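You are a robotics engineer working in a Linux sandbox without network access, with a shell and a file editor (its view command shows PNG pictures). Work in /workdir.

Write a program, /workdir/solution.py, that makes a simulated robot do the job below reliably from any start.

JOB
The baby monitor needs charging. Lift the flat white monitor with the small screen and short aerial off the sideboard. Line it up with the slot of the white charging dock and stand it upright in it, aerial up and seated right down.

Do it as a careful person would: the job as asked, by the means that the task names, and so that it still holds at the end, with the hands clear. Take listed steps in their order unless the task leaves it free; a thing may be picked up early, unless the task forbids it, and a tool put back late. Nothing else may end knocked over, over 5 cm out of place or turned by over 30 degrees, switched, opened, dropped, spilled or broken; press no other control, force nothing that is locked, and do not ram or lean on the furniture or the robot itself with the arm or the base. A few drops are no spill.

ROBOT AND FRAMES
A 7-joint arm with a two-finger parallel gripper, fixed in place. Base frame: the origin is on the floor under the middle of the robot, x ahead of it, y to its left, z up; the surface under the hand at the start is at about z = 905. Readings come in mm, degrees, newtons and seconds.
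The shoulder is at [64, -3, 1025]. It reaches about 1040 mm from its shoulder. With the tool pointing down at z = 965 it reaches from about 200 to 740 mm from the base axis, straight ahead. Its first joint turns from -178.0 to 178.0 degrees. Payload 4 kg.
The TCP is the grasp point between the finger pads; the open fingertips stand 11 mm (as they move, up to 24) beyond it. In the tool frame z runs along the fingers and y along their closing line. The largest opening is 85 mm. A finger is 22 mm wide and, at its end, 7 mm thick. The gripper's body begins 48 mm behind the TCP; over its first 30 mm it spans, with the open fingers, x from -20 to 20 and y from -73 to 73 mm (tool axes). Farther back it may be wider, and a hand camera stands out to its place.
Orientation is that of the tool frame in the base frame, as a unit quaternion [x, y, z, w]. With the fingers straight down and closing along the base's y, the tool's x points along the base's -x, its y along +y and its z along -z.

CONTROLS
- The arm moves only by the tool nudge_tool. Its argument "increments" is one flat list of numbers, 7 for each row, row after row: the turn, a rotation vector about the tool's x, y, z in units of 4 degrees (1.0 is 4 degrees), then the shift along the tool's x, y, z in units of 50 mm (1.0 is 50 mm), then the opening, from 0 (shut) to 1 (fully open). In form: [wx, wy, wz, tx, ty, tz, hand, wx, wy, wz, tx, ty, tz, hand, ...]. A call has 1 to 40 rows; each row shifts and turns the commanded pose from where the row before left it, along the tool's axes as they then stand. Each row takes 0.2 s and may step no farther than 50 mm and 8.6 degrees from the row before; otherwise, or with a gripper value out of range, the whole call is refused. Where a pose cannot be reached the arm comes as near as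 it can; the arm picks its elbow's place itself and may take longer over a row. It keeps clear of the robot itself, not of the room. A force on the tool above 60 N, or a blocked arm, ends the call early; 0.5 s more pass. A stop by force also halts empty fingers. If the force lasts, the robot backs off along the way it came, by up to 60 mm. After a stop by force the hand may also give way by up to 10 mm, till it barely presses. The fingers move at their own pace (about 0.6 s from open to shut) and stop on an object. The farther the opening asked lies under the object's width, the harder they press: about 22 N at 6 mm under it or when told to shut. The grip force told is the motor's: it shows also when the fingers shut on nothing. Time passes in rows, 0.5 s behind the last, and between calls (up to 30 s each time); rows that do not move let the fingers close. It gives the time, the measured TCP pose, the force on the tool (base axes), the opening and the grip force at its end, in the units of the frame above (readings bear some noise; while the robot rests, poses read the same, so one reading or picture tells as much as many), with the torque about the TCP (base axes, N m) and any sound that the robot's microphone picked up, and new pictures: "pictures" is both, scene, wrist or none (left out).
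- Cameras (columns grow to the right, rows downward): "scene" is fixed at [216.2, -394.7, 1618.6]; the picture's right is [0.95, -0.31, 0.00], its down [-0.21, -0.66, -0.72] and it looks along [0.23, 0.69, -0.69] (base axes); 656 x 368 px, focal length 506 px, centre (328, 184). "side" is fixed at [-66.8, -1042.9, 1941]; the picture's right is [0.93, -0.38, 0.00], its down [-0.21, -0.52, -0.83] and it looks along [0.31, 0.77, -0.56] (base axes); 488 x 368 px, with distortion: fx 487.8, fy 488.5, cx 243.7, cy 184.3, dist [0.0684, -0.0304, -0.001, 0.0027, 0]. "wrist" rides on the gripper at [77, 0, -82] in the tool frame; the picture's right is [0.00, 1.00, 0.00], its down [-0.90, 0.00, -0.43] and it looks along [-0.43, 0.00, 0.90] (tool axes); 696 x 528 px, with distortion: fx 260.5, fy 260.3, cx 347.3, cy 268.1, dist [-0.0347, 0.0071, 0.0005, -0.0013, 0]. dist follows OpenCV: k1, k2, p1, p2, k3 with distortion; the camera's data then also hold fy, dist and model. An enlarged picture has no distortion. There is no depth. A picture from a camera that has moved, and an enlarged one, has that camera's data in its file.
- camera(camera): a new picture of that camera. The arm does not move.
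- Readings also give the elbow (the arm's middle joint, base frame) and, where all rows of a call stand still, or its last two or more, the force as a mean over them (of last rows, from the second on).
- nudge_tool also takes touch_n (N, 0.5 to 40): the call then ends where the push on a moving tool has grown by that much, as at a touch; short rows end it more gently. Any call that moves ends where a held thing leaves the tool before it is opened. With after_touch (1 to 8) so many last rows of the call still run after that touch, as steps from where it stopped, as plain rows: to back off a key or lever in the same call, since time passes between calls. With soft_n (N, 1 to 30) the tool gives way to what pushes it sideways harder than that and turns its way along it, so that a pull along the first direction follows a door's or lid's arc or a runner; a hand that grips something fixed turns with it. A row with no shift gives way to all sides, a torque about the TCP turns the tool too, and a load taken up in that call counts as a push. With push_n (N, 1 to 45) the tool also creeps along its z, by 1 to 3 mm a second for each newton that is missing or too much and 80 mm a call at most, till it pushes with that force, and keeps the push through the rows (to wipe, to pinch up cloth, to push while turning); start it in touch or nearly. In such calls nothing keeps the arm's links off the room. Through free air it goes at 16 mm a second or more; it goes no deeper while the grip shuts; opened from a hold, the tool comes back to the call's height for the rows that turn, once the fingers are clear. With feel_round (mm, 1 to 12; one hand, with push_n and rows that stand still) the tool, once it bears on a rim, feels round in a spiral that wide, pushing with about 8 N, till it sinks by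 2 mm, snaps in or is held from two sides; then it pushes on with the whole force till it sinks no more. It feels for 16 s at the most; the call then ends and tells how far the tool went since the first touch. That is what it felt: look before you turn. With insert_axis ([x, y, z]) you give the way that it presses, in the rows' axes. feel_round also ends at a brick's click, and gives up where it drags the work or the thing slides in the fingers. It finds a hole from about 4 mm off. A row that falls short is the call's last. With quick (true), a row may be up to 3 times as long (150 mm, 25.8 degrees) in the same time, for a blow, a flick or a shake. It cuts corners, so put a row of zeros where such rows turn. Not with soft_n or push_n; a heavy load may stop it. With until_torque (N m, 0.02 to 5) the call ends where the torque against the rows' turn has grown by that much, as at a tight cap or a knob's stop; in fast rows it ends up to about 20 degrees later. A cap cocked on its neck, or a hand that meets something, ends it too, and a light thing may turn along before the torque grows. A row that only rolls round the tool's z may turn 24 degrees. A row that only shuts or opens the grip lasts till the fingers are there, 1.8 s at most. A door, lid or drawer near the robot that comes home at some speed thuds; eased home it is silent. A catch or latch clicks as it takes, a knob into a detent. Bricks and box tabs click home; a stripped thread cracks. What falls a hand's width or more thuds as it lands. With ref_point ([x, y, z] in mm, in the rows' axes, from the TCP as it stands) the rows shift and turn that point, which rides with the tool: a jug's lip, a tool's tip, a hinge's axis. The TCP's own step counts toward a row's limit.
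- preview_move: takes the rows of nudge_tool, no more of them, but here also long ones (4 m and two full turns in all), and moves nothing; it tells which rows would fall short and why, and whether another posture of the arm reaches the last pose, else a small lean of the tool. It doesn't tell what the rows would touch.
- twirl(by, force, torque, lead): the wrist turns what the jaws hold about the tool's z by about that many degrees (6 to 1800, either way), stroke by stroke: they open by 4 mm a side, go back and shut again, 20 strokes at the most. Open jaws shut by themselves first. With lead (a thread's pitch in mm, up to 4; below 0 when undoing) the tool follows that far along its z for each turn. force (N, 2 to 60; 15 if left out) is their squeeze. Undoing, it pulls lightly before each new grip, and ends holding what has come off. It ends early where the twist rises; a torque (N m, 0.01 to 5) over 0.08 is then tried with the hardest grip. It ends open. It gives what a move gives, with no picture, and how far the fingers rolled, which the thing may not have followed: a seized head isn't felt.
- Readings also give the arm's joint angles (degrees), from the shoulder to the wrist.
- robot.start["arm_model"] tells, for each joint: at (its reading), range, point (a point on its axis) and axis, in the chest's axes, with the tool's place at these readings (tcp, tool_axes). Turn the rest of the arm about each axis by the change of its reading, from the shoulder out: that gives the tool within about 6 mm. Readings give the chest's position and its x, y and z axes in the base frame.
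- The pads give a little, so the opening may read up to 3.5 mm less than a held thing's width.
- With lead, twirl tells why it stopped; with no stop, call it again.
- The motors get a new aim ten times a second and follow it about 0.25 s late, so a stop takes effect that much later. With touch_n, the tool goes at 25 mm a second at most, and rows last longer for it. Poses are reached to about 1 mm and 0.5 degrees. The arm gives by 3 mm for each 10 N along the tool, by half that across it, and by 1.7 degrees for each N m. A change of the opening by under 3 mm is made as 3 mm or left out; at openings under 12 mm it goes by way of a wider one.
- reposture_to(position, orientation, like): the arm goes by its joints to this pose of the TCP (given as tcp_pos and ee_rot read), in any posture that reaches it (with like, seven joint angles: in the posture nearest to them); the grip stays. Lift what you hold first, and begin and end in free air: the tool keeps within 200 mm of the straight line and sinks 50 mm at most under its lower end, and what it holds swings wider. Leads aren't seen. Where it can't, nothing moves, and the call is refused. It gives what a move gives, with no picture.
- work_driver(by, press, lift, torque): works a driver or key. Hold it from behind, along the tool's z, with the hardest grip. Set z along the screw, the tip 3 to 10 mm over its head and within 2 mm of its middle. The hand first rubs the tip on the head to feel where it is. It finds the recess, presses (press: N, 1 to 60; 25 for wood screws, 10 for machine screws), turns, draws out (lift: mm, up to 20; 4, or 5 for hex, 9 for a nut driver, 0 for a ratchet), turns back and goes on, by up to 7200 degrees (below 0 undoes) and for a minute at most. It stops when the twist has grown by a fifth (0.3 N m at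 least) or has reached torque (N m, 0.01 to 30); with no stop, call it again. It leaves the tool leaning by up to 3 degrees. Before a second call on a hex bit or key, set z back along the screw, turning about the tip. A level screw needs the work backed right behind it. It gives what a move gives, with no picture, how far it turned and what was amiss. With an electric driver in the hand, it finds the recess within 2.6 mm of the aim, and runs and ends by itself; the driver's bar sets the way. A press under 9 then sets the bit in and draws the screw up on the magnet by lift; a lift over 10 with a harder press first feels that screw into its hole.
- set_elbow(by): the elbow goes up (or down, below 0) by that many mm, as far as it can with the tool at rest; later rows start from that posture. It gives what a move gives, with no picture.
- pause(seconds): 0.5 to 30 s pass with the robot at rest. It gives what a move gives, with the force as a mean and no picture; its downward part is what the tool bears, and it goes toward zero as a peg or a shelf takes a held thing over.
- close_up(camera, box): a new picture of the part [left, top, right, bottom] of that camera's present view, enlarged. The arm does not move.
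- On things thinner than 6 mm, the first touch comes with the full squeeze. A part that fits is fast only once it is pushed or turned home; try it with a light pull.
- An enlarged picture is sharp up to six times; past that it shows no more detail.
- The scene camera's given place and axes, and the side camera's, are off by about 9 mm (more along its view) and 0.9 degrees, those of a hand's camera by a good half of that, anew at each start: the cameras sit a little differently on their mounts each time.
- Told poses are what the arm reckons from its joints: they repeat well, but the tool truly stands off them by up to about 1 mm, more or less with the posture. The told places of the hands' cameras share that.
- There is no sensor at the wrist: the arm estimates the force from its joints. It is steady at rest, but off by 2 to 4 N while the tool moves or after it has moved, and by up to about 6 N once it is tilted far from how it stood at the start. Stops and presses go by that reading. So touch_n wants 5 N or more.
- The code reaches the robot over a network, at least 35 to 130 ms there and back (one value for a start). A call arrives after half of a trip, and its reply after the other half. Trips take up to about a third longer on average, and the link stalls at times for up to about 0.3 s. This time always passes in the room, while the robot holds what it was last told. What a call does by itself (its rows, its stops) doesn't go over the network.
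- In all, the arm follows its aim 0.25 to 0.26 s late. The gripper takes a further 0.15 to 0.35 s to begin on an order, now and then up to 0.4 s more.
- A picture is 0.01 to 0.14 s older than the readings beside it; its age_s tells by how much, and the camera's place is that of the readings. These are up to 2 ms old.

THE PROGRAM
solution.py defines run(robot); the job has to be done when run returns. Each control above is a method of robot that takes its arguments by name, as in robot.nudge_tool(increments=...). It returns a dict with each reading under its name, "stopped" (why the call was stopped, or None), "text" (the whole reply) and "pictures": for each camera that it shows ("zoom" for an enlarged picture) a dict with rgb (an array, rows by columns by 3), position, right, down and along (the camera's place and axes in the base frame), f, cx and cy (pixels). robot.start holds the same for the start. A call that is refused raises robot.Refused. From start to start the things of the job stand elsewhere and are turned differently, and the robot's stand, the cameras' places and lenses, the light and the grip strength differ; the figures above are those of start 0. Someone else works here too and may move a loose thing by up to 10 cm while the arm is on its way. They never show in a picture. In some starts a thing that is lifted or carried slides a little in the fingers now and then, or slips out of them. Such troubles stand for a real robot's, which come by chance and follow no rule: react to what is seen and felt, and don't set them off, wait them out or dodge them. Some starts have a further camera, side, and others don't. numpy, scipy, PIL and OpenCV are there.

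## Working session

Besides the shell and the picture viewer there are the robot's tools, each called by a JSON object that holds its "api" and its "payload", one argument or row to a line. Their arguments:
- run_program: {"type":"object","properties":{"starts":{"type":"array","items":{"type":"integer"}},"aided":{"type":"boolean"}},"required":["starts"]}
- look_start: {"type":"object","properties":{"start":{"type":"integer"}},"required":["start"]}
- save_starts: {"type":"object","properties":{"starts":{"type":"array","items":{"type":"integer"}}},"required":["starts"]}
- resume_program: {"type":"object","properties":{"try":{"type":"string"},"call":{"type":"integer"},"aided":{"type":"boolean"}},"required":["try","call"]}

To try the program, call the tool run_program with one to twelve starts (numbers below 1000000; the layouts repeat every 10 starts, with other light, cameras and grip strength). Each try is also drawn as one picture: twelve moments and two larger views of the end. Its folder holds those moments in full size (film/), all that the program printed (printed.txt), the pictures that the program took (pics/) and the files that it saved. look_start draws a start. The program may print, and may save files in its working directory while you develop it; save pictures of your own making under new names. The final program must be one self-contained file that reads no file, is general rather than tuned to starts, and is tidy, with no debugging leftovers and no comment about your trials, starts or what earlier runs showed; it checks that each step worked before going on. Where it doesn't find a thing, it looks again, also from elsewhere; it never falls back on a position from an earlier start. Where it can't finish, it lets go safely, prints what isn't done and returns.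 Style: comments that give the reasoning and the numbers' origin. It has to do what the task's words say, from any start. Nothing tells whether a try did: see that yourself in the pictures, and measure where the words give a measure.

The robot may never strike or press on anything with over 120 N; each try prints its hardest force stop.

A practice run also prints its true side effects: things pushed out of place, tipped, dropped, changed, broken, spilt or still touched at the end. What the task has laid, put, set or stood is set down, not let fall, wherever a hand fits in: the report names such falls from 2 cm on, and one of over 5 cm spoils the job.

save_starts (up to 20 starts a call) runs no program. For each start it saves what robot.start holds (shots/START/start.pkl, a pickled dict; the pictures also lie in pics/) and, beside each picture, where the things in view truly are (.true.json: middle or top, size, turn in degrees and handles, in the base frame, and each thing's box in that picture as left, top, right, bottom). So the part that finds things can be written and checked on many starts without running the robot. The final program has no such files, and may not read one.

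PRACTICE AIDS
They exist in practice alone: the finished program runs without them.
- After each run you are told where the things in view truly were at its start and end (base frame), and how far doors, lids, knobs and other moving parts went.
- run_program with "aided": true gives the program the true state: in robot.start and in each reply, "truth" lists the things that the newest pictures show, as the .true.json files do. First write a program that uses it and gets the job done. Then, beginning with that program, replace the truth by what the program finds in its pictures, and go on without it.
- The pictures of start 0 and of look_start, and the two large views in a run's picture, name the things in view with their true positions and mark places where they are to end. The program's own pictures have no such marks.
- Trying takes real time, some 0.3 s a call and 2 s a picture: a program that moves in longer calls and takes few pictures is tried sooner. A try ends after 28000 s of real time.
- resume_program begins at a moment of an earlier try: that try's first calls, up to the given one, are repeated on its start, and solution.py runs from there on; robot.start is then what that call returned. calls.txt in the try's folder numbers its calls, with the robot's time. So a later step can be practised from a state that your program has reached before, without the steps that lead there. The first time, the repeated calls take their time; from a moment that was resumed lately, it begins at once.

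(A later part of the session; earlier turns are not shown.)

{"api": "run_program", "payload": {
  "starts": [0,1,3,4,5,6,7,8,9],
  "aided": true
}}

```text
start 0: the program ran to its end; ended at 122 s after 95 calls; force stops 0; side effects: none; picture: runs/013_start0/film.png
truly, at the start (base frame, mm): baby monitor middle [576.0, 15.0, 972.0], turned -51.0 degrees; baby monitor dock top [535.0, 162.0, 917.0], turned -73.0 degrees; baby monitor dock middle [535.0, 162.0, 920.0], turned -73.0 degrees; monitor dock cord middle [684.0, 175.0, 934.0]; monitor dock plug middle [742.0, 219.0, 1045.0], turned -45.0 degrees; monitor dock socket switch middle [780.0, 195.0, 1065.0], turned to 20.0 degrees (shut 0.0, open 20.0)
truly, at the end (base frame, mm): baby monitor middle [535.0, 162.0, 984.0], turned -73.0 degrees; baby monitor dock top [535.0, 162.0, 917.0], turned -73.0 degrees; baby monitor dock middle [535.0, 162.0, 920.0], turned -73.0 degrees; monitor dock cord middle [684.0, 175.0, 933.0]; monitor dock plug middle [742.0, 219.0, 1045.0], turned -45.0 degrees; monitor dock socket switch middle [780.0, 195.0, 1065.0], turned to 20.0 degrees (shut 0.0, open 20.0)
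truly, parts that move: monitor dock socket switch turns from 0 (shut) to 20 (open) degrees: 20 at the start, 20 to 20 on the way, 20 at the end; sideboard drawer slides from 0 (shut) to 260 (open) mm: 0 at the start, 0 to 0 on the way, 0 at the end
The monitor has slid in the fingers; allowing for it.
The hold on the monitor has become too slight.
The monitor has slid in the fingers; allowing for it.
The monitor cannot be made out in the fingers.
The monitor stands in its dock, seated right down.

start 1: the program ran to its end; ended at 163 s after 97 calls; force stops 0; side effects: baby monitor tipped; picture: runs/013_start1/film.png
truly, at the start (base frame, mm): baby monitor middle [659.0, -134.0, 972.0], turned -61.0 degrees; baby monitor dock top [571.0, 127.0, 917.0], turned 38.0 degrees; baby monitor dock middle [571.0, 127.0, 920.0], turned 38.0 degrees; monitor dock cord middle [662.0, 183.0, 948.0]
truly, at the end (base frame, mm): baby monitor middle [648.0, 65.0, 923.0], turned 9.0 degrees; baby monitor dock top [571.0, 127.0, 917.0], turned 38.0 degrees; baby monitor dock middle [571.0, 127.0, 920.0], turned 38.0 degrees; monitor dock cord middle [662.0, 183.0, 948.0]; monitor dock plug middle [778.0, 184.0, 1045.0], turned -45.0 degrees; monitor dock socket switch middle [815.0, 159.0, 1065.0], turned to 20.0 degrees (shut 0.0, open 20.0)
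truly, parts that move: monitor dock socket switch turns from 0 (shut) to 20 (open) degrees: 20 at the start, 20 to 20 on the way, 20 at the end; sideboard drawer slides from 0 (shut) to 260 (open) mm: 0 at the start, 0 to 0 on the way, 0 at the end
The monitor has slid in the fingers; allowing for it.
The hold on the monitor has become too slight.
The monitor is no longer where it was.
The monitor is no longer where it was.
As it is now held, the monitor cannot be brought to its place.
The monitor is not in its dock: there is no way to take the monitor where it is

start 3: the program ran to its end; ended at 219 s after 155 calls; force stops 0; side effects: none; picture: runs/013_start3/film.png
truly, at the start (base frame, mm): baby monitor middle [525.0, 4.0, 972.0], turned -168.0 degrees; baby monitor dock top [642.0, 232.0, 917.0], turned 39.0 degrees
truly, at the end (base frame, mm): baby monitor middle [645.0, 233.0, 984.0], turned 39.0 degrees; baby monitor dock top [642.0, 232.0, 917.0], turned 39.0 degrees; monitor dock plug middle [742.0, 219.0, 1045.0], turned -45.0 degrees; monitor dock socket switch middle [780.0, 195.0, 1065.0], turned to 20.0 degrees (shut 0.0, open 20.0); monitor dock cord middle [673.0, 285.0, 954.0]; baby monitor dock middle [642.0, 232.0, 920.0], turned 39.0 degrees
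truly, parts that move: monitor dock socket switch turns from 0 (shut) to 20 (open) degrees: 20 at the start, 20 to 20 on the way, 20 at the end
The monitor slipped out of the fingers.
The fingers did not close on the monitor as planned.
The fingers did not close on the monitor as planned.
The fingers did not close on the monitor as planned.
The fingers did not close on the monitor as planned.
The fingers did not close on the monitor as planned.
The fingers did not close on the monitor as planned.
The monitor has slid in the fingers; allowing for it.
The hold on the monitor has become too slight.
The monitor stands in its dock, seated right down.

start 4: the program ran to its end; ended at 149 s after 115 calls; force stops 0; side effects: none; picture: runs/013_start4/film.png
truly, at the start (base frame, mm): baby monitor middle [547.0, -58.0, 972.0], turned 34.0 degrees; baby monitor dock top [798.0, 49.0, 917.0], turned 120.0 degrees
truly, at the end (base frame, mm): baby monitor middle [547.0, -58.0, 972.0], turned 34.0 degrees; baby monitor dock top [798.0, 49.0, 917.0], turned 120.0 degrees; monitor dock plug middle [778.0, 184.0, 1045.0], turned -45.0 degrees; monitor dock cord middle [759.0, 128.0, 932.0]; monitor dock socket switch middle [815.0, 159.0, 1065.0], turned to 20.0 degrees (shut 0.0, open 20.0); baby monitor dock middle [798.0, 49.0, 920.0], turned 120.0 degrees
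truly, parts that move: monitor dock socket switch turns from 0 (shut) to 20 (open) degrees: 20 at the start, 20 to 20 on the way, 20 at the end; sideboard drawer slides from 0 (shut) to 260 (open) mm: 0 at the start, 0 to 0 on the way, 0 at the end
The monitor is no longer where it was.
The monitor is no longer where it was.
The monitor is no longer where it was.
The monitor is no longer where it was.
The monitor is no longer where it was.
The monitor is no longer where it was.
The monitor is no longer where it was.
The monitor is no longer where it was.
The monitor is no longer where it was.
The monitor is no longer where it was.
The monitor is no longer where it was.
The monitor is no longer where it was.
The monitor is not in its dock: it would not go in after many tries

start 5: the program ran to its end; ended at 57 s after 39 calls; force stops 0; side effects: none; picture: runs/013_start5/film.png
truly, at the start (base frame, mm): baby monitor middle [540.0, -15.0, 972.0], turned -81.0 degrees; baby monitor dock top [535.0, 162.0, 917.0], turned 40.0 degrees; baby monitor dock middle [535.0, 162.0, 920.0], turned 40.0 degrees; monitor dock cord middle [625.0, 218.0, 949.0]; monitor dock plug middle [742.0, 219.0, 1045.0], turned -45.0 degrees; monitor dock socket switch middle [780.0, 195.0, 1065.0], turned to 20.0 degrees (shut 0.0, open 20.0)
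truly, at the end (base frame, mm): baby monitor middle [536.0, 161.0, 984.0], turned 39.0 degrees; baby monitor dock top [535.0, 162.0, 917.0], turned 40.0 degrees; monitor dock cord middle [625.0, 218.0, 949.0]; baby monitor dock middle [535.0, 162.0, 920.0], turned 40.0 degrees; monitor dock plug middle [742.0, 219.0, 1045.0], turned -45.0 degrees; monitor dock socket switch middle [780.0, 195.0, 1065.0], turned to 20.0 degrees (shut 0.0, open 20.0)
truly, parts that move: monitor dock socket switch turns from 0 (shut) to 20 (open) degrees: 20 at the start, 20 to 20 on the way, 20 at the end; sideboard drawer slides from 0 (shut) to 260 (open) mm: 0 at the start, 0 to 0 on the way, 0 at the end
The monitor stands in its dock, seated right down.

start 6: the program ran to its end; ended at 81 s after 51 calls; force stops 0; side effects: none; picture: runs/013_start6/film.png
truly, at the start (base frame, mm): baby monitor middle [680.0, -265.0, 972.0], turned 127.0 degrees; baby monitor dock top [589.0, 152.0, 917.0], turned 98.0 degrees; baby monitor dock middle [589.0, 152.0, 920.0], turned 98.0 degrees; monitor dock cord middle [628.0, 202.0, 950.0]; monitor dock plug middle [742.0, 219.0, 1045.0], turned -45.0 degrees; monitor dock socket switch middle [780.0, 195.0, 1065.0], turned to 20.0 degrees (shut 0.0, open 20.0)
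truly, at the end (base frame, mm): baby monitor middle [590.0, 152.0, 985.0], turned 98.0 degrees; baby monitor dock top [589.0, 152.0, 917.0], turned 98.0 degrees; monitor dock cord middle [628.0, 202.0, 950.0]; baby monitor dock middle [589.0, 152.0, 920.0], turned 98.0 degrees; monitor dock plug middle [742.0, 219.0, 1045.0], turned -45.0 degrees; monitor dock socket switch middle [780.0, 195.0, 1065.0], turned to 20.0 degrees (shut 0.0, open 20.0)
truly, parts that move: monitor dock socket switch turns from 0 (shut) to 20 (open) degrees: 20 at the start, 20 to 20 on the way, 20 at the end; sideboard drawer slides from 0 (shut) to 260 (open) mm: 0 at the start, 0 to 0 on the way, 0 at the end; radio volume knob turns from 0 (shut) to 270 (open) degrees: 0 at the start, 0 to 0 on the way, 0 at the end; radio tuning knob turns from 0 (shut) to 270 (open) degrees: 0 at the start, 0 to 0 on the way, 0 at the end
As it is now held, the monitor cannot be brought to its place.
The monitor stands in its dock, seated right down.

start 7: the program ran to its end; ended at 111 s after 64 calls; force stops 0; side effects: none; picture: runs/013_start7/film.png
truly, at the start (base frame, mm): baby monitor middle [581.0, -42.0, 972.0], turned -6.0 degrees; baby monitor dock top [623.0, 116.0, 917.0], turned 73.0 degrees
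truly, at the end (base frame, mm): baby monitor middle [624.0, 118.0, 984.0], turned 73.0 degrees; baby monitor dock top [623.0, 116.0, 917.0], turned 73.0 degrees; baby monitor dock middle [623.0, 116.0, 920.0], turned 73.0 degrees; monitor dock cord middle [675.0, 175.0, 941.0]; monitor dock plug middle [778.0, 184.0, 1045.0], turned -45.0 degrees; monitor dock socket switch middle [815.0, 159.0, 1065.0], turned to 20.0 degrees (shut 0.0, open 20.0)
truly, parts that move: monitor dock socket switch turns from 0 (shut) to 20 (open) degrees: 20 at the start, 20 to 20 on the way, 20 at the end; sideboard drawer slides from 0 (shut) to 260 (open) mm: 0 at the start, 0 to 0 on the way, 0 at the end
The monitor is no longer where it was.
The monitor is no longer where it was.
The monitor stands in its dock, seated right down.

start 8: the program ran to its end; ended at 75 s after 39 calls; force stops 0; side effects: none; picture: runs/013_start8/film.png
truly, at the start (base frame, mm): baby monitor middle [701.0, -180.0, 972.0], turned -153.0 degrees; baby monitor dock top [538.0, 163.0, 917.0], turned 173.0 degrees; baby monitor dock middle [538.0, 163.0, 920.0], turned 173.0 degrees; monitor dock cord middle [633.0, 160.0, 960.0]
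truly, at the end (base frame, mm): baby monitor middle [537.0, 163.0, 984.0], turned 173.0 degrees; baby monitor dock top [538.0, 163.0, 917.0], turned 173.0 degrees; baby monitor dock middle [538.0, 163.0, 920.0], turned 173.0 degrees; monitor dock cord middle [633.0, 160.0, 960.0]; monitor dock plug middle [742.0, 219.0, 1045.0], turned -45.0 degrees; monitor dock socket switch middle [780.0, 195.0, 1065.0], turned to 20.0 degrees (shut 0.0, open 20.0)
truly, parts that move: monitor dock socket switch turns from 0 (shut) to 20 (open) degrees: 20 at the start, 20 to 20 on the way, 20 at the end; sideboard drawer slides from 0 (shut) to 260 (open) mm: 0 at the start, 0 to 0 on the way, 0 at the end
The monitor stands in its dock, seated right down.

start 9: the program ran to its end; ended at 100 s after 69 calls; force stops 0; side effects: none; picture: runs/013_start9/film.png
truly, at the start (base frame, mm): baby monitor middle [470.0, 324.0, 972.0], turned -42.0 degrees; baby monitor dock top [308.0, 523.0, 917.0], turned 145.0 degrees; baby monitor dock middle [308.0, 523.0, 920.0], turned 145.0 degrees; monitor dock cord middle [309.0, 585.0, 950.0]
truly, at the end (base frame, mm): baby monitor middle [308.0, 524.0, 984.0], turned 144.0 degrees; baby monitor dock top [304.0, 526.0, 917.0], turned 144.0 degrees; monitor dock cord middle [304.0, 587.0, 951.0]; baby monitor dock middle [304.0, 526.0, 920.0], turned 144.0 degrees; monitor dock plug middle [370.0, 680.0, 1045.0], turned 0.0 degrees; monitor dock socket switch middle [414.0, 689.0, 1065.0], turned to 20.0 degrees (shut 0.0, open 20.0)
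truly, parts that move: monitor dock socket switch turns from 0 (shut) to 20 (open) degrees: 20 at the start, 20 to 20 on the way, 20 at the end; sideboard drawer slides from 0 (shut) to 260 (open) mm: 0 at the start, 0 to 0 on the way, 0 at the end
The cord lies across the slot; moving it aside.
The monitor has slid in the fingers; allowing for it.
The monitor has slid in the fingers; allowing for it.
The hold on the monitor has become too slight.
The monitor stands in its dock, seated right down.
```

```bash
cd /workdir; ls; ls runs; cat build.sh; cat src/a_head.py src/b_vision.py
```

```text
__pycache__
build.sh
dev
pics
runs
shots
solution.py
src
start0
view
002_start0
003_start4
003_start8
003_start9
004_start0
004_start1
004_start19
004_start2
004_start3
004_start4
004_start5
004_start6
004_start7
004_start9
005_start19
006_start19
007_start19
008_start19
009_start19
010_start19
011_start2
012_start2
013_start0
013_start1
013_start3
013_start4
013_start5
013_start6
013_start7
013_start8
013_start9
#!/bin/bash
# build.sh [dev]
cd /workdir; cat src/[a-e]_*.py > solution.py; [ "$1" = dev ] && cat src/z_dev.py $2 >> solution.py; python3 -m py_compile solution.py; wc -l solution.py
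"""Stand the baby monitor in its charging dock.

The hand camera finds both things by their white outlines on the wood and is calibrated on the
dock. A grip is chosen that suits both places. The monitor is carried low, is watched in the
fingers all the way, is lowered into the slot by touch and is measured once more after letting go.
Whatever goes wrong leads back to looking for the monitor and planning anew.

Lengths are in mm and angles in degrees. A pose is a 4 x 4 matrix in the base frame.
"""
import contextlib
import copy
import itertools

import cv2
import numpy as np
from scipy.ndimage import map_coordinates
from scipy.spatial.transform import Rotation

TOP = 905.0  # the sideboard's top, from the task
X, Y, Z = np.eye(3)


# ------------------------------------------------------------------------------------------ poses

def shift(vector):
    pose = np.eye(4)
    pose[:3, 3] = vector
    return pose


def turn(vector):
    """The rotation about a vector, by its length in degrees."""
    pose = np.eye(4)
    pose[:3, :3] = cv2.Rodrigues(np.radians(vector, dtype=float))[0]
    return pose


def turn_of(pose):
    return np.degrees(cv2.Rodrigues(pose[:3, :3])[0].ravel())


def invert(pose):
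    return np.linalg.inv(pose)


def apply(pose, points):
    return np.asarray(points) @ pose[:3, :3].T + pose[:3, 3]


def norm(vectors):
    return np.linalg.norm(vectors, axis=-1)


def bearing(vector):
    return np.degrees(np.arctan2(vector[1], vector[0]))


def angle(a, b):
    return np.degrees(np.arctan2(norm(np.cross(a, b)), a @ b))


def on_top(x, y, yaw):
    return shift([x, y, TOP]) @ turn(yaw * Z)


DOWN = turn(180 * Y)  # the tool with its fingers down and its camera towards -x


# ----------------------------------------------------------------------------------------- shapes

def rounded_box(half_x, half_y, height, radius):
    """Points that span a box with rounded edges, standing on the origin."""
    half = np.array([half_x, half_y, height / 2])
    ways = np.array([way for way in itertools.product((0, 1), repeat=3) if any(way)])
    corner = half - radius + radius * ways / norm(ways)[:, None]
    return np.vstack([corner * s for s in itertools.product((-1, 1), repeat=3)]) + half[2] * Z


def ring(half_x, half_y, radius, height):
    """Points that span a level rectangle with rounded corners."""
    arc = np.radians([0, 30, 60, 90])
    corner = np.c_[np.cos(arc), np.sin(arc)] * radius + [half_x - radius, half_y - radius]
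    flat = np.vstack([corner * s for s in itertools.product((-1, 1), repeat=2)])
    return np.c_[flat, np.full(len(flat), height)]


class Thing:
    """A thing as convex white parts, with the poses in which it can rest on the origin."""

    def __init__(self, name, parts, block, rests):
        self.name, self.parts, self.rests = name, parts, rests
        self.points = np.vstack(parts)
        self.middle = np.array([0, 0, block[2] / 2])
        # Points on the edges of a block somewhat smaller and of one somewhat larger than the thing.
        grid = np.array(list(itertools.product((-1, -0.4, 0.4, 1), repeat=3)))
        edges = grid[(np.abs(grid) == 1).sum(axis=1) >= 2]
        self.within = self.middle + edges * (np.array(block) / 2 - 7)
        self.around = self.middle + edges * (np.array(block) / 2 + [9, 9, 3])


# The sizes are those of the two products, measured in enlarged pictures. Each has its origin in
# the middle of its underside, x along its width and its front (screen, lamps) towards -y.
BODY = rounded_box(38, 14, 105, 7.5)
AERIAL = np.vstack([ring(4, 4, 4, 101), ring(4, 4, 4, 135)]) + 28 * X
STANDING = np.eye(4)
LYING = shift([0, 52.5, 14]) @ turn(90 * X)
ON_SIDE = shift([-52.5, 0, 38]) @ turn(90 * Y)
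MONITOR = Thing("monitor", [BODY, AERIAL], (76, 28, 105), [STANDING, LYING, ON_SIDE])

RIM, SEAT = 30.0, 12.0  # heights of the dock's rim and of its slot's floor; the slot is 84 x 34
PLATE = rounded_box(55.3, 45.3, 8, 2.4)
COLLAR = np.vstack([ring(50.5, 25, 7.5, 8), ring(50.5, 25, 7.5, RIM - 3), ring(47.5, 22, 4.5, RIM)])
LAMPS = np.array([[-6, -36, 8.5], [6, -36, 8.5]])
DOCK = Thing("dock", [PLATE, COLLAR], (110, 90, 20), [STANDING])


# ----------------------------------------------------------------------------------------- vision

def white_of(picture):
    """The colour of white under this light: wood has little blue, so the bluest pixels are white."""
    rgb = cv2.blur(picture["rgb"], (5, 5)).reshape(-1, 3).astype(float)
    white = np.median(rgb[rgb[:, 2] >= np.percentile(rgb[:, 2], 95)], axis=0)
    return white / white[2]


class View:
    """A picture as maps that depend little on the light, with the camera that took it.

    `mount` is how the camera truly sits, seen from where it is said to sit.
    """

    def __init__(self, picture, white, mount):
        rgb = cv2.GaussianBlur(picture["rgb"].astype(np.float32), (0, 0), 0.8) / white
        rgb /= max(np.percentile(rgb[::4, ::4].min(axis=2), 98), 1)
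        red, green, self.blue = np.moveaxis(rgb + 0.06, 2, 0)  # the offset calms the dark parts
        self.light = rgb.mean(axis=2)
        self.warm = np.log(red / self.blue)  # white 0, wood 1.2, wood with a glare on it 0.5
        self.cool = np.log(green / red)  # wood below 0, white 0, the mint aerial 0.2, teal over 0.5
        self.wood = np.clip((self.warm - 0.3) / 0.3, 0, 1)
        self.white = (1 - self.wood) * (self.light > 0.25)
        self.told = shift(picture["position"])
        self.told[:3, :3] = np.transpose([picture["right"], picture["down"], picture["along"]])
        self.mount = mount
        self.focal = np.array([picture["f"], picture.get("fy", picture["f"])])
        self.centre = np.array([picture["cx"], picture["cy"]]) - 0.5  # told from the pixel's corner
        self.lens = picture.get("dist", np.zeros(5))
        self.size = np.array(rgb.shape[1::-1])

    @property
    def camera(self):
        return self.told @ self.mount

    def project(self, points):
        seen = apply(invert(self.camera), points)
        flat = seen[..., :2] / np.maximum(seen[..., 2:], 1)
        r2 = np.minimum((flat ** 2).sum(axis=-1, keepdims=True), 3)
        return flat * (1 + self.lens[0] * r2 + self.lens[1] * r2 ** 2) * self.focal + self.centre

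    def scale(self, point):
        """Pixels to the millimetre at a point."""
        return self.focal[0] / max(apply(invert(self.camera), point)[2], 30)

    def shows(self, pixels):
        return ((pixels >= 0) & (pixels <= self.size - 1)).all(axis=-1)

    def blank(self, points):
        """Take a convex body out of the picture."""
        hull = cv2.convexHull(self.project(points).round().astype(np.int32))
        for chart, nothing in ((self.warm, np.nan), (self.wood, 0), (self.white, 0)):
            cv2.fillConvexPoly(chart, hull, nothing)

    def read(self, chart, pixels, outside=0.0):
        return map_coordinates(chart, [pixels[..., 1], pixels[..., 0]], order=1, cval=outside)

    def at(self, chart, points):
        return self.read(chart, self.project(points))


class Outline:
    """Evenly spaced points on the outline of a convex part in a view, with outward normals."""

    def __init__(self, view, part, pose):
        pixels = view.project(apply(pose, part))
        hull = cv2.convexHull(pixels.astype(np.float32), returnPoints=False)[:, 0]
        after = np.roll(hull, -1)
        sides = pixels[after] - pixels[hull]
        self.corners = pixels[hull]
        self.facing = sides[:, ::-1] * [1, -1] / np.maximum(norm(sides), 1e-6)[:, None]
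        run = np.r_[0, np.cumsum(norm(sides))]
        step = 2.5 * view.scale(apply(pose, part.mean(axis=0)))
        where = np.interp(np.arange(0, run[-1], step)[:400], run, np.arange(len(run)))
        side, share = where.astype(int) % len(hull), where[:, None] % 1
        self.points = part[hull[side]] * (1 - share) + part[after[side]] * share
        self.pixels = view.project(apply(pose, self.points))
        self.normals = self.facing[side]

    def covers(self, pixels):
        return ((pixels[:, None] - self.corners) * self.facing).sum(axis=2).max(axis=1) < 2


def free_outline(view, thing, pose, others):
    """The outline points of a thing that are in the picture and not on another white part."""
    outlines = [Outline(view, part, pose) for part in thing.parts]
    covers = [Outline(view, part, place) for other, place in others for part in other.parts]
    found = []
    for outline in outlines:
        keep = view.shows(outline.pixels)
        for cover in outlines + covers:
            if cover is not outline:
                keep &= ~cover.covers(outline.pixels)
        found.append((outline.points[keep], outline.pixels[keep], outline.normals[keep]))
    return [np.vstack(column) for column in zip(*found)]


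def find_edges(view, pixels, normals, reach):
    """How far along each normal the step from white to wood lies (pixels; nan where none does)."""
    steps = np.arange(-int(reach) - 3, int(reach) + 4)
    warm = view.read(view.warm, pixels[:, None] + normals[:, None] * steps[:, None], np.nan)
    rise, steps = np.nan_to_num(warm[:, 4:] - warm[:, :-4]), steps[2:-2]
    peak = rise.max(axis=1, keepdims=True)
    near = np.abs(steps - steps[rise.argmax(axis=1), None]) <= 3
    weight = np.maximum(rise - peak / 2, 0) * near
    offset = weight @ steps / np.maximum(weight.sum(axis=1), 1e-9)
    # The black fingers are as grey as the white things, so the inner side must also be bright.
    bright = view.read(view.light, pixels + normals * (offset[:, None] - 3)) > 0.3
    return np.where((peak[:, 0] > 0.25) & bright, offset, np.nan)


def match(view, thing, pose, others=()):
    """The shares of the outline that lie on an edge, and that have wood on their inner side."""
    _, pixels, normals = free_outline(view, thing, pose, others)
    if len(pixels) < 20:
        return 0.0, 0.0
    scale = view.scale(apply(pose, thing.middle))
    close = max(1.2 * scale, 1.0)
    hits = np.abs(find_edges(view, pixels, normals, 2 * close)) < close
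    inner = pixels - normals * max(3 * scale, 2.5)
    misses = (view.read(view.wood, inner) > 0.9) & (view.read(view.light, inner) > 0.25)
    return hits.mean(), misses.mean()


def merit(view, thing, pose, others=()):
    hits, misses = match(view, thing, pose, others)
    return hits - 3 * misses


# The ways in which a fit may move a thing, as rows of [shift, turn] that are all about as likely.
FREE = 10 * np.eye(6)
ON_TOP = FREE[[0, 1, 5]]
# The task gives the error of the hand camera's mount as about 5 mm, more along its view, and 0.5 deg.
MOUNT_ERROR = np.array([5, 5, 8, 0.5, 0.5, 0.5])
WIDE, NARROW = (14, 9, 5, 3, 2, 1.5), (5, 3, 2, 1.5)


def fit(views, thing, pose, ways, others=(), reaches=WIDE, calibrate=False):
    """Move a thing until its outline lies on the edges in all the views, and give its pose.

    With `calibrate`, the camera's mount is fitted along with it and is left in the views.
    """
    middle = apply(pose, thing.middle)

    def posed(values):
        move = values[:len(ways)] @ ways
        if calibrate:
            error = values[len(ways):] * MOUNT_ERROR
            for view in views:
                view.mount = shift(error[:3]) @ turn(error[3:])
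        return shift(middle + move[:3]) @ turn(move[3:]) @ shift(-middle) @ pose

    def gaps(values, edges):
        place = posed(values)
        return np.concatenate([((view.project(apply(place, points)) - pixels) * normals).sum(axis=1)
                               for view, points, pixels, normals in edges])

    values = np.zeros(len(ways) + 6 * calibrate)
    unit = np.eye(len(values))
    for reach in reaches:
        edges, place = [], posed(values)
        for view in views:
            points, pixels, normals = free_outline(view, thing, place, others)
            scale = view.scale(middle)
            offsets = find_edges(view, pixels, normals, reach * scale)
            keep = np.isfinite(offsets)
            pixels = pixels + normals * offsets[:, None]
            edges.append((view, points[keep], pixels[keep], normals[keep] / scale))
        for _ in range(4):
            gap = gaps(values, edges)
            slopes = np.array([gaps(values + 1e-3 * step, edges) - gap for step in unit]) / 1e-3
            weighted = slopes / (1 + (4 * gap / reach) ** 2)  # stray edges count for little
            prior = reach / 4  # holds what the edges leave open
            values -= np.linalg.solve(weighted @ slopes.T + prior * unit, weighted @ gap + prior * values)
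    return posed(values)


def guesses(view, thing, others=(), count=12):
    """The likeliest resting poses of a thing in a wide view: white within, wood around."""
    grid = np.arange(-1100, 1100, 8.0)  # as far as the arm reaches
    spots = np.stack(np.meshgrid(grid, grid, [TOP]), axis=-1).reshape(-1, 3)
    spots = spots[norm(spots[:, :2]) < 1100]
    white = view.white.copy()
    for other, place in others:
        for part in other.parts:
            cv2.fillConvexPoly(white, Outline(view, part, place).corners.round().astype(np.int32), 0.6)
    likely = (1 - view.wood) * (cv2.blur(view.wood, (81, 81)) > 0.15) * (cv2.blur(white, (21, 21)) > 0.2)
    found = []
    for rest in thing.rests:
        near = spots[view.at(likely, spots + apply(rest, thing.middle)) > 0.5]
        poses = [turn(yaw * Z) @ rest for yaw in range(0, 180, 15)]
        scores = np.array([view.at(view.wood, near[:, None] + apply(pose, thing.around)).mean(axis=1)
                           + 2 * view.at(white, near[:, None] + apply(pose, thing.within)).mean(axis=1)
                           for pose in poses])
        for _ in range(count if len(near) else 0):
            yaw, spot = np.unravel_index(scores.argmax(), scores.shape)
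            found.append(shift(near[spot]) @ poses[yaw])
            scores[:, norm(near - near[spot]) < 25] = -1
    return found


def lowest(pose):
    """How high the monitor's lowest point is over the top."""
    return apply(pose, MONITOR.points)[:, 2].min() - TOP


def face_right_way(view, thing, pose):
    """The outline is much the same after a half turn; the aerial or the lamps tell which is right.

    Gives the pose and how plainly that mark shows (from 1 on it is plain).
    """
    if thing is DOCK:
        poses = [pose, pose @ turn(180 * Z)]
        marks = [view.at(view.light, apply(pose, LAMPS * [4, 1, 1])).mean()
                 / max(view.at(view.light, apply(pose, LAMPS)).min(), 0.1) / 2 for pose in poses]
    else:
        poses = [pose @ shift(thing.middle) @ turn(180 * axis) @ shift(-thing.middle)
                 for axis in (0 * X, Z, X, Y)]
        poses = [other for other in poses if lowest(other) > lowest(pose) - 10]
        stalk = np.linspace([28, 0, 110], [28, 0, 132], 12)
        marks = [2 * np.mean(np.abs(view.at(view.cool, apply(pose, stalk)) - 0.25) < 0.18) for pose in poses]
    return poses[np.argmax(marks)], max(marks)


def settle(view, thing, pose, ways, others=()):
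    """Fit a thing from a rough pose. Gives the pose and its merit, which is 1 at best."""
    pose, _ = face_right_way(view, thing, fit([view], thing, pose, ways, others))
    pose, mark = face_right_way(view, thing, fit([view], thing, pose, ways, others))
    doubt = 0.3 if thing is MONITOR and mark < 1 else 0  # the dock's lamps hide behind its collar
    return pose, merit(view, thing, pose, others) - doubt


def cord_in_slot(views, dock):
    """Where along the slot (x of the dock) the cord lies across it, or None.

    The cord is 6 mm thick and, being in the light, is brighter than the slot on both its sides.
    """
    along = np.arange(-38, 39.0)
    across = np.arange(-12, 13, 2.0)
    ridges = []
    for slant in np.linspace(-0.6, 0.6, 13):
        x = along[:, None] + slant * across
        line = np.stack([x, across + 0 * x, RIM + 0 * x], axis=-1)
        shown = []
        for view in views:
            left, cord, right = (view.at(view.blue, apply(dock, line + side * X)) for side in (-5, 0, 5))
            shown.append(np.median(cord / np.maximum(np.maximum(left, right), 0.06), axis=1))
        ridges.append(np.min(shown, axis=0))
    ridge = np.max(ridges, axis=0)
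    return along[ridge.argmax()] if ridge.max() > 1.1 else None
```

```bash
cd /workdir; cat src/c_plan.py
```

```text
# --------------------------------------------------------------------------------------- planning

OPEN = 85.0
SAFE = 160.0  # the empty hand travels this high over the top; the docked aerial ends at 147
CARRY = 50.0  # the foot's height when carried: over the rim after a slide, yet a short fall


def fingertip(opening):
    """How far the fingertips stand beyond the TCP: the task gives 11 mm open and 24 mm at most."""
    return 24 - 13 * (opening / OPEN) ** 2


def hand_balls(opening):
    """Balls (x, y, z, radius in the tool frame) that cover the gripper, its camera and the wrist."""
    balls = [(0, 0, -100, 42), (77, 0, -88, 32), (-55, 0, -112, 28), (55, 25, -170, 35), (55, -25, -170, 35),
             (0, 0, -160, 48), (0, 0, -235, 50), (0, 0, -310, 60)]
    for side in (-1, 1):
        balls += [(x, side * (opening / 2 + 3.5), fingertip(opening) - 3, 4) for x in (-7.5, 7.5)]
        balls += [(0, side * (opening / 2 + 14), -28, 15), (0, side * (45 + opening / 9), -65, 19)]
    return np.array(balls, float)


def hand_height(tool, opening=OPEN):
    balls = hand_balls(opening)
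    return (apply(tool, balls[:, :3])[:, 2] - balls[:, 3]).min() - TOP


def backed_off(tool, least=75):
    """The pose back along the fingers from which the hand can travel."""
    return tool @ shift(-max(least, (SAFE - hand_height(tool)) / max(-tool[2, 2], 0.3)) * Z)


def hung(monitor, height=CARRY):
    return shift((height - lowest(monitor)) * Z) @ monitor


def placed_at(pose, other):
    """One pose's orientation at another's place."""
    return shift(other[:3, 3] - pose[:3, 3]) @ pose


def sweep(start, end, step=35, degrees=7, long_way=False, upright=False):
    """Poses from one to another. The turn is made of a tilt and a spin about the tool's own z or,
    to keep a held thing upright, about the vertical. A spin can go either way round."""
    first, last = (placed_at(pose, np.eye(4)) for pose in (start, end))
    if not upright:
        first, last = first.T, last.T
    change = last @ first.T
    axis = np.cross(change[2, :3], Z)
    tilt = angle(change[2, :3], Z) * axis / max(norm(axis), 1e-9)
    spin = bearing((change @ turn(-tilt))[:3, 0])
    if long_way:
        spin -= np.copysign(360, spin)
    way = end[:3, 3] - start[:3, 3]
    count = int(max(norm(way) / step, np.hypot(spin, norm(tilt)) / degrees)) + 1
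    poses = []
    for share in np.arange(1, count + 1) / count:
        turned = turn(share * spin * Z) @ turn(share * tilt) @ first
        poses.append(shift(start[:3, 3] + share * way) @ (turned if upright else turned.T))
    return poses


def ways_round(start, end, via, upright=False):
    """Paths from one pose to another: turning on the way, at either end or at a further place."""
    for long_way in (False, True):
        yield sweep(start, end, long_way=long_way, upright=upright)
        for place in [end, start] + via:
            before, after = placed_at(start, place), placed_at(end, place)
            yield (sweep(start, before) + sweep(before, after, long_way=long_way, upright=upright)
                   + sweep(after, end))


class Arm:
    """The arm's kinematics, to try a motion before it is made."""

    def __init__(self, start):
        model = start["arm_model"]
        chest, tool = shift(start["chest position"]), shift(model["tcp"])
        chest[:3, :3], tool[:3, :3] = np.transpose(start["chest axes"]), np.transpose(model["tool_axes"])
        self.told, self.tool = np.array(model["at"]), chest @ tool
        self.points = apply(chest, model["point"])
        self.axes = model["axis"] @ chest[:3, :3].T / norm(model["axis"])[:, None]
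        self.wrist = apply(invert(self.tool), self.points[5])
        # A margin for the real arm's own choice of posture; the elbow is never quite stretched.
        self.low, self.high = np.transpose(model["range"]) + [[4], [-4]]
        self.low[3] = 14

    def stretch(self, tool):
        """The distance from the shoulder to the wrist; the links allow 735 mm."""
        return norm(apply(tool, self.wrist) - self.points[1])

    def towards(self, joints, goal):
        """The least change of the joints that brings the tool to a pose, as the arm itself moves."""
        for _ in range(25):
            links, points, axes = np.eye(4), [], []
            for point, axis, change in zip(self.points, self.axes, np.radians(joints - self.told)):
                points.append(apply(links, point))
                axes.append(links[:3, :3] @ axis)
                links[:3, :3] = links[:3, :3] @ cv2.Rodrigues(axis * change)[0]
                links[:3, 3] = points[-1] - links[:3, :3] @ point
            tool = links @ self.tool
            error = np.r_[(goal - tool)[:3, 3] / 300, np.radians(turn_of(goal @ invert(tool)))]
            if np.abs(error).max() < 0.003:
                return joints
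            slopes = np.c_[np.cross(axes, tool[:3, 3] - points) / 300, axes]
            change = np.degrees(slopes @ np.linalg.solve(slopes.T @ slopes + 1e-4 * np.eye(6), error))
            joints = joints + change / max(1, np.abs(change).max() / 20)
        return None

    def follow(self, joints, path):
        """The joints at the end of a path, or None where the arm cannot follow it."""
        low, high = np.minimum(self.low, joints - 1), np.maximum(self.high, joints + 1)
        for goal in path:
            joints = self.towards(joints, goal)
            if joints is None or (joints < low).any() or (joints > high).any():
                return None
        return joints

    def posture(self, tool):
        """The plain posture for a pose: the elbow up, in the upright plane through the wrist."""
        heading = bearing(apply(tool, self.wrist) - self.points[1])
        roll = (bearing(tool[:3, 0]) - heading + 180) % 360 - 180
        return self.towards(np.array([heading, 30, 0, 60, 0, 85, roll]), tool)


class Room:
    """What the hand keeps clear of: the top, the wall behind it and the coloured things on it."""

    def __init__(self, view, dock, monitor):
        # The wall's foot is the longest line beyond the dock with wood before it and white behind.
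        centre = dock[:3, 3]
        gaps, runs = np.arange(30, 500, 3.0), np.arange(-450, 451, 30.0)
        best = 0.1
        self.normal, self.distance = np.r_[centre[:2], 0] / norm(centre[:2]), norm(centre[:2]) + 220
        for heading in bearing(centre) + np.arange(-85, 85):
            normal, along = turn(heading * Z)[:3, :2].T
            line = centre + gaps[:, None, None] * normal + runs[:, None] * along
            score = sum(view.at(view.wood, line - near * normal) * view.at(view.white, line + near * normal)
                        for near in (5, 15)) * view.at(view.white, line + 80 * normal) / 2
            score = score.mean(axis=1)
            if score.max() > best:
                best, self.normal, self.distance = score.max(), normal, centre @ normal + gaps[score.argmax()]
        self.along = np.cross(self.normal, Z)

        # A coloured thing is taken to cover all of the top that it hides.
        cool = view.cool.copy()
        cv2.fillConvexPoly(cool, Outline(view, BODY, monitor).corners.round().astype(np.int32), 0)
        cool = cv2.erode(cool, np.ones((5, 5)))
        spots = np.array([self.spot(depth, centre @ self.along + run)
                          for depth in range(0, 450, 10) for run in range(-800, 800, 10)])
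        self.clutter = spots[view.at(cool, spots) > 0.5]

    def depth(self, points):
        """The distance from the wall."""
        return self.distance - points @ self.normal

    def spot(self, depth, run):
        return (self.distance - depth) * self.normal + run * self.along + TOP * Z

    def cost(self, tool, opening, dock):
        """How tight a pose of the hand is; infinite where it would touch."""
        balls = hand_balls(opening)
        centres, radii = apply(tool, balls[:, :3]), balls[:, 3]
        wall = (self.depth(centres) - radii).min()
        gaps = [centres[:, 2] - TOP]
        for part in DOCK.parts:
            gaps.append(norm(np.maximum(np.abs(apply(invert(dock), centres)) - part.max(axis=0), 0)))
        if wall < 16 or (gaps - radii).min() < 1:
            return np.inf
        cost = 2 * max(0, 55 - wall)  # the plug stands 35 mm out of the wall, the switch less
        low = centres[:, 2] - radii < TOP + SAFE
        if len(self.clutter) and low.any():
            gap = (norm(centres[low, None, :2] - self.clutter[:, :2]) - radii[low, None]).min()
            cost += 5 * max(0, 25 - gap)
        return cost


class Grip:
    """A way to hold the monitor: `pose` is the tool's in the monitor's frame."""

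    def __init__(self, across, lean, place, flipped, cost):
        closing = np.eye(4) if across is Y else turn(90 * Z)
        self.pose = shift(place) @ turn(-lean * across) @ closing @ turn(180 * flipped * Z) @ DOWN
        self.width = 28 if across is Y else 76
        self.opening = min(self.width + 30, OPEN)  # for letting go
        self.cost = cost + 20 * (self.pose[2, 0] > 0.2)  # a camera on the upper side sees little


def all_grips():
    """The deepest grips that leave 5 mm between the monitor and the palm, 48 mm behind the TCP.

    Straight down across the thickness is best. Leaning grips reach farther and can stand a fallen
    monitor up. An upright grip across the width has the aerial under the palm and so is shallow.
    """
    table = [(Y, lean, (-3, 0, 77), lean / 2) for lean in (0, 15, 30, 45)]
    table.append((X, 0, (0, 0, 94), 120))
    for side in (-1, 1):
        table += [(X, side * 35, (0, 0, 75), 25), (X, side * 50, (0, side * 6, 72), 35),
                  (X, side * 65, (0, side * 6, 68), 50), (X, side * 90, (0, side * 3, 60), 60),
                  (Y, side * 60, (side * -10, 0, 62), 60), (X, side * 20, (0, 0, 93), 110)]
    return [Grip(across, lean, place, flipped, cost)
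            for across, lean, place, cost in table for flipped in (False, True)]


class Planner:
    """Chooses grips, places and paths that the arm can make without touching anything."""

    def __init__(self, arm, room, dock):
        self.arm, self.room, self.dock = arm, room, dock
        self.grips = all_grips()

    def cost(self, tool, opening):
        stretch = self.arm.stretch(tool)
        if stretch > 730:
            return np.inf
        return self.room.cost(tool, opening, self.dock) + max(0, stretch - 690)

    def follow(self, joints, path, opening):
        if joints is None or any(np.isinf(self.cost(tool, opening)) for tool in path):
            return None
        return self.arm.follow(joints, path)

    def travel(self, joints, start, end):
        """A path for the empty hand, high over the things, and the joints at its end."""
        middle = (start[:3, 3] + end[:3, 3])[:2]
        inner = shift(np.r_[450 * middle / norm(middle), TOP + SAFE + 80])
        floor = min(hand_height(start), hand_height(end), SAFE) - 10
        for path in ways_round(start, end, [inner]):
            if min(hand_height(tool) for tool in path) > floor:
                after = self.follow(joints, path, OPEN)
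                if after is not None:
                    return path, after
        return None, None

    def viewpoint(self, joints, tool, target, monitor, earlier, leans=(0, 15, 30)):
        """A path to where the hand camera sees a point from near by, and not as in earlier views."""
        options = []
        for lean, way, heading in itertools.product(leans, (0, -60, 60), range(0, 360, 30)):
            tilt = turn(-lean * turn((bearing(target) + way) * Z)[:3, 1])
            pose = backed_off(shift(target) @ tilt @ turn(heading * Z) @ DOWN @ shift([-20, 0, -130]), 0)
            cost = self.cost(pose, OPEN) + norm(turn_of(invert(tool) @ pose)) / 10 + lean / 2
            cost += sum(2 * max(0, 90 - angle(pose[:3, 1], view.camera[:3, 0])) for view in earlier)
            # White on white shows no outline: the monitor should have neither dock nor wall behind it.
            eye, body = apply(pose, [77, 0, -82]), apply(monitor, BODY)
            behind = eye + (body - eye) * (eye[2] - TOP) / (eye[2] - body[:, 2:])
            on_dock = (np.abs(apply(invert(self.dock), behind)[:, :2]) < [65, 55]).all(axis=1)
            cost += 200 * np.mean(on_dock | (self.room.depth(behind) < 10))
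            if np.isfinite(cost) and (lean or not way):
                options.append((cost, pose))
        paths = []
        for cost, pose in sorted(options, key=lambda option: option[0]):
            path, _ = self.travel(joints, tool, pose)
            if path:
                paths.append((cost + len(path), path))
            if len(paths) == 8:
                break
        return min(paths, key=lambda option: option[0])[1] if paths else None

    def free_spots(self, monitor):
        """Places on the top beside the dock, on the monitor's side and away from the wall and the edge."""
        room, dock = self.room, self.dock[:3, 3]
        spots = [dock + 125 * turn(heading * Z)[:3, 0] for heading in range(0, 360, 30)]
        deepest = max(260, room.depth(monitor[:3, 3]))
        side = np.copysign(1, (monitor[:3, 3] - dock) @ room.along) * room.along
        spots = [spot for spot in spots if 130 < room.depth(spot) < deepest and (spot - dock) @ side > -40]
        return sorted(spots, key=lambda spot: norm(spot - monitor[:3, 3]) + abs(room.depth(spot) - 230))[:3]

    def in_dock(self, backwards, aside=0.0):
        return self.dock @ shift([aside, 0, SEAT]) @ turn(180 * backwards * Z)

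    def on_spot(self, monitor, rest):
        """Poses on the best free spot, turned every way."""
        spot = self.free_spots(monitor)[0]
        return [shift(spot) @ turn(yaw * Z) @ rest for yaw in range(0, 360, 30)]

    def grip_cost(self, monitor, grip, opening):
        tool = monitor @ grip.pose
        if tool[2, 2] > -0.35:
            return np.inf
        return self.cost(tool, opening) + self.cost(backed_off(tool), opening) / 2

    def rank(self, monitor, goals):
        """All pairs of a grip and a goal that fit at both ends, the cheapest first."""
        pairs = []
        for grip in self.grips:
            here = grip.cost + self.grip_cost(monitor, grip, OPEN)
            if np.isfinite(here):
                pairs += [(here + cost + self.grip_cost(goal, grip, grip.opening), grip, goal)
                          for cost, goal in goals]
        return sorted((pair for pair in pairs if np.isfinite(pair[0])), key=lambda pair: pair[0])

    def goals(self, monitor):
        """Lists of (cost, pose): the dock, then standing on the top, then lying there anew.

        A place on the top costs what the way on from it does.
        """
        goals = [(0, self.in_dock(False)), (100, self.in_dock(True))]  # the screen is best in front
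        yield goals
        rests = [STANDING]
        if monitor[2, 2] < 0.7:
            rests.append(nearest_rest(monitor))
        for rest in rests:
            onward = [(self.rank(pose, goals), pose) for pose in self.on_spot(monitor, rest)]
            goals = [(pairs[0][0], pose) for pairs, pose in onward if pairs]
            yield goals

    def carry(self, joints, monitor, grip, goal):
        """The monitor's path from where it hangs to a free spot, turned as the goal is, or None.

        The rest of the way is tried too: over the goal, down, and the open hand back out.
        """
        centre = shift(MONITOR.middle)
        over = hung(goal)
        docking = norm((goal - self.dock)[:2, 3]) < 20
        stages = [over]
        if docking:
            stages = [shift(np.r_[(spot - goal[:3, 3])[:2], 0]) @ over for spot in self.free_spots(monitor)]
        end = goal @ grip.pose
        for stage in stages:
            rest = [pose @ grip.pose for pose in sweep(stage, over) + sweep(over, goal)]
            for path in ways_round(hung(monitor) @ centre, stage @ centre, [], upright=True):
                path = [hung(pose @ invert(centre)) for pose in path]
                after = self.follow(joints, [pose @ grip.pose for pose in path] + rest, grip.width)
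                if self.follow(after, sweep(end, backed_off(end)), grip.opening) is not None:
                    return path
        return None

    def choose(self, joints, tool, monitor):
        """A grip, a goal and the empty hand's path to the grip, or None."""
        for goals in self.goals(monitor):
            reached = {}
            for _, grip, goal in self.rank(monitor, goals)[:15]:
                if grip not in reached:
                    hold = monitor @ grip.pose
                    path, after = self.travel(joints, tool, backed_off(hold))
                    after = self.follow(after, sweep(backed_off(hold), hold), OPEN)
                    reached[grip] = path, self.follow(after, sweep(hold, hung(monitor) @ grip.pose), grip.width)
                path, after = reached[grip]
                if after is not None and self.carry(after, monitor, grip, goal):
                    return grip, goal, path
        return None


def nearest_rest(monitor):
    """The resting pose on the origin that has the same side up as the monitor has."""
    flips = [shift(MONITOR.middle) @ turn(180 * axis) @ shift(-MONITOR.middle) for axis in (0 * Z, Z)]
    rests = [rest @ flip for rest in MONITOR.rests for flip in flips]
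    return max(rests, key=lambda rest: rest[2, :3] @ monitor[2, :3])


def rested(monitor):
    """The monitor's pose laid exactly on the top, if it is that within the error of a fit."""
    rest = nearest_rest(monitor)
    if angle(rest[2, :3], monitor[2, :3]) > 5 or abs(lowest(monitor)) > 5:
        return monitor
    flat = monitor @ invert(rest)
    return on_top(*flat[:2, 3], bearing(flat[:3, 0])) @ rest


def distance(thing, pose, other):
    """How far any point of a thing lies apart in two poses."""
    return norm(apply(pose, thing.points) - apply(other, thing.points)).max()
```

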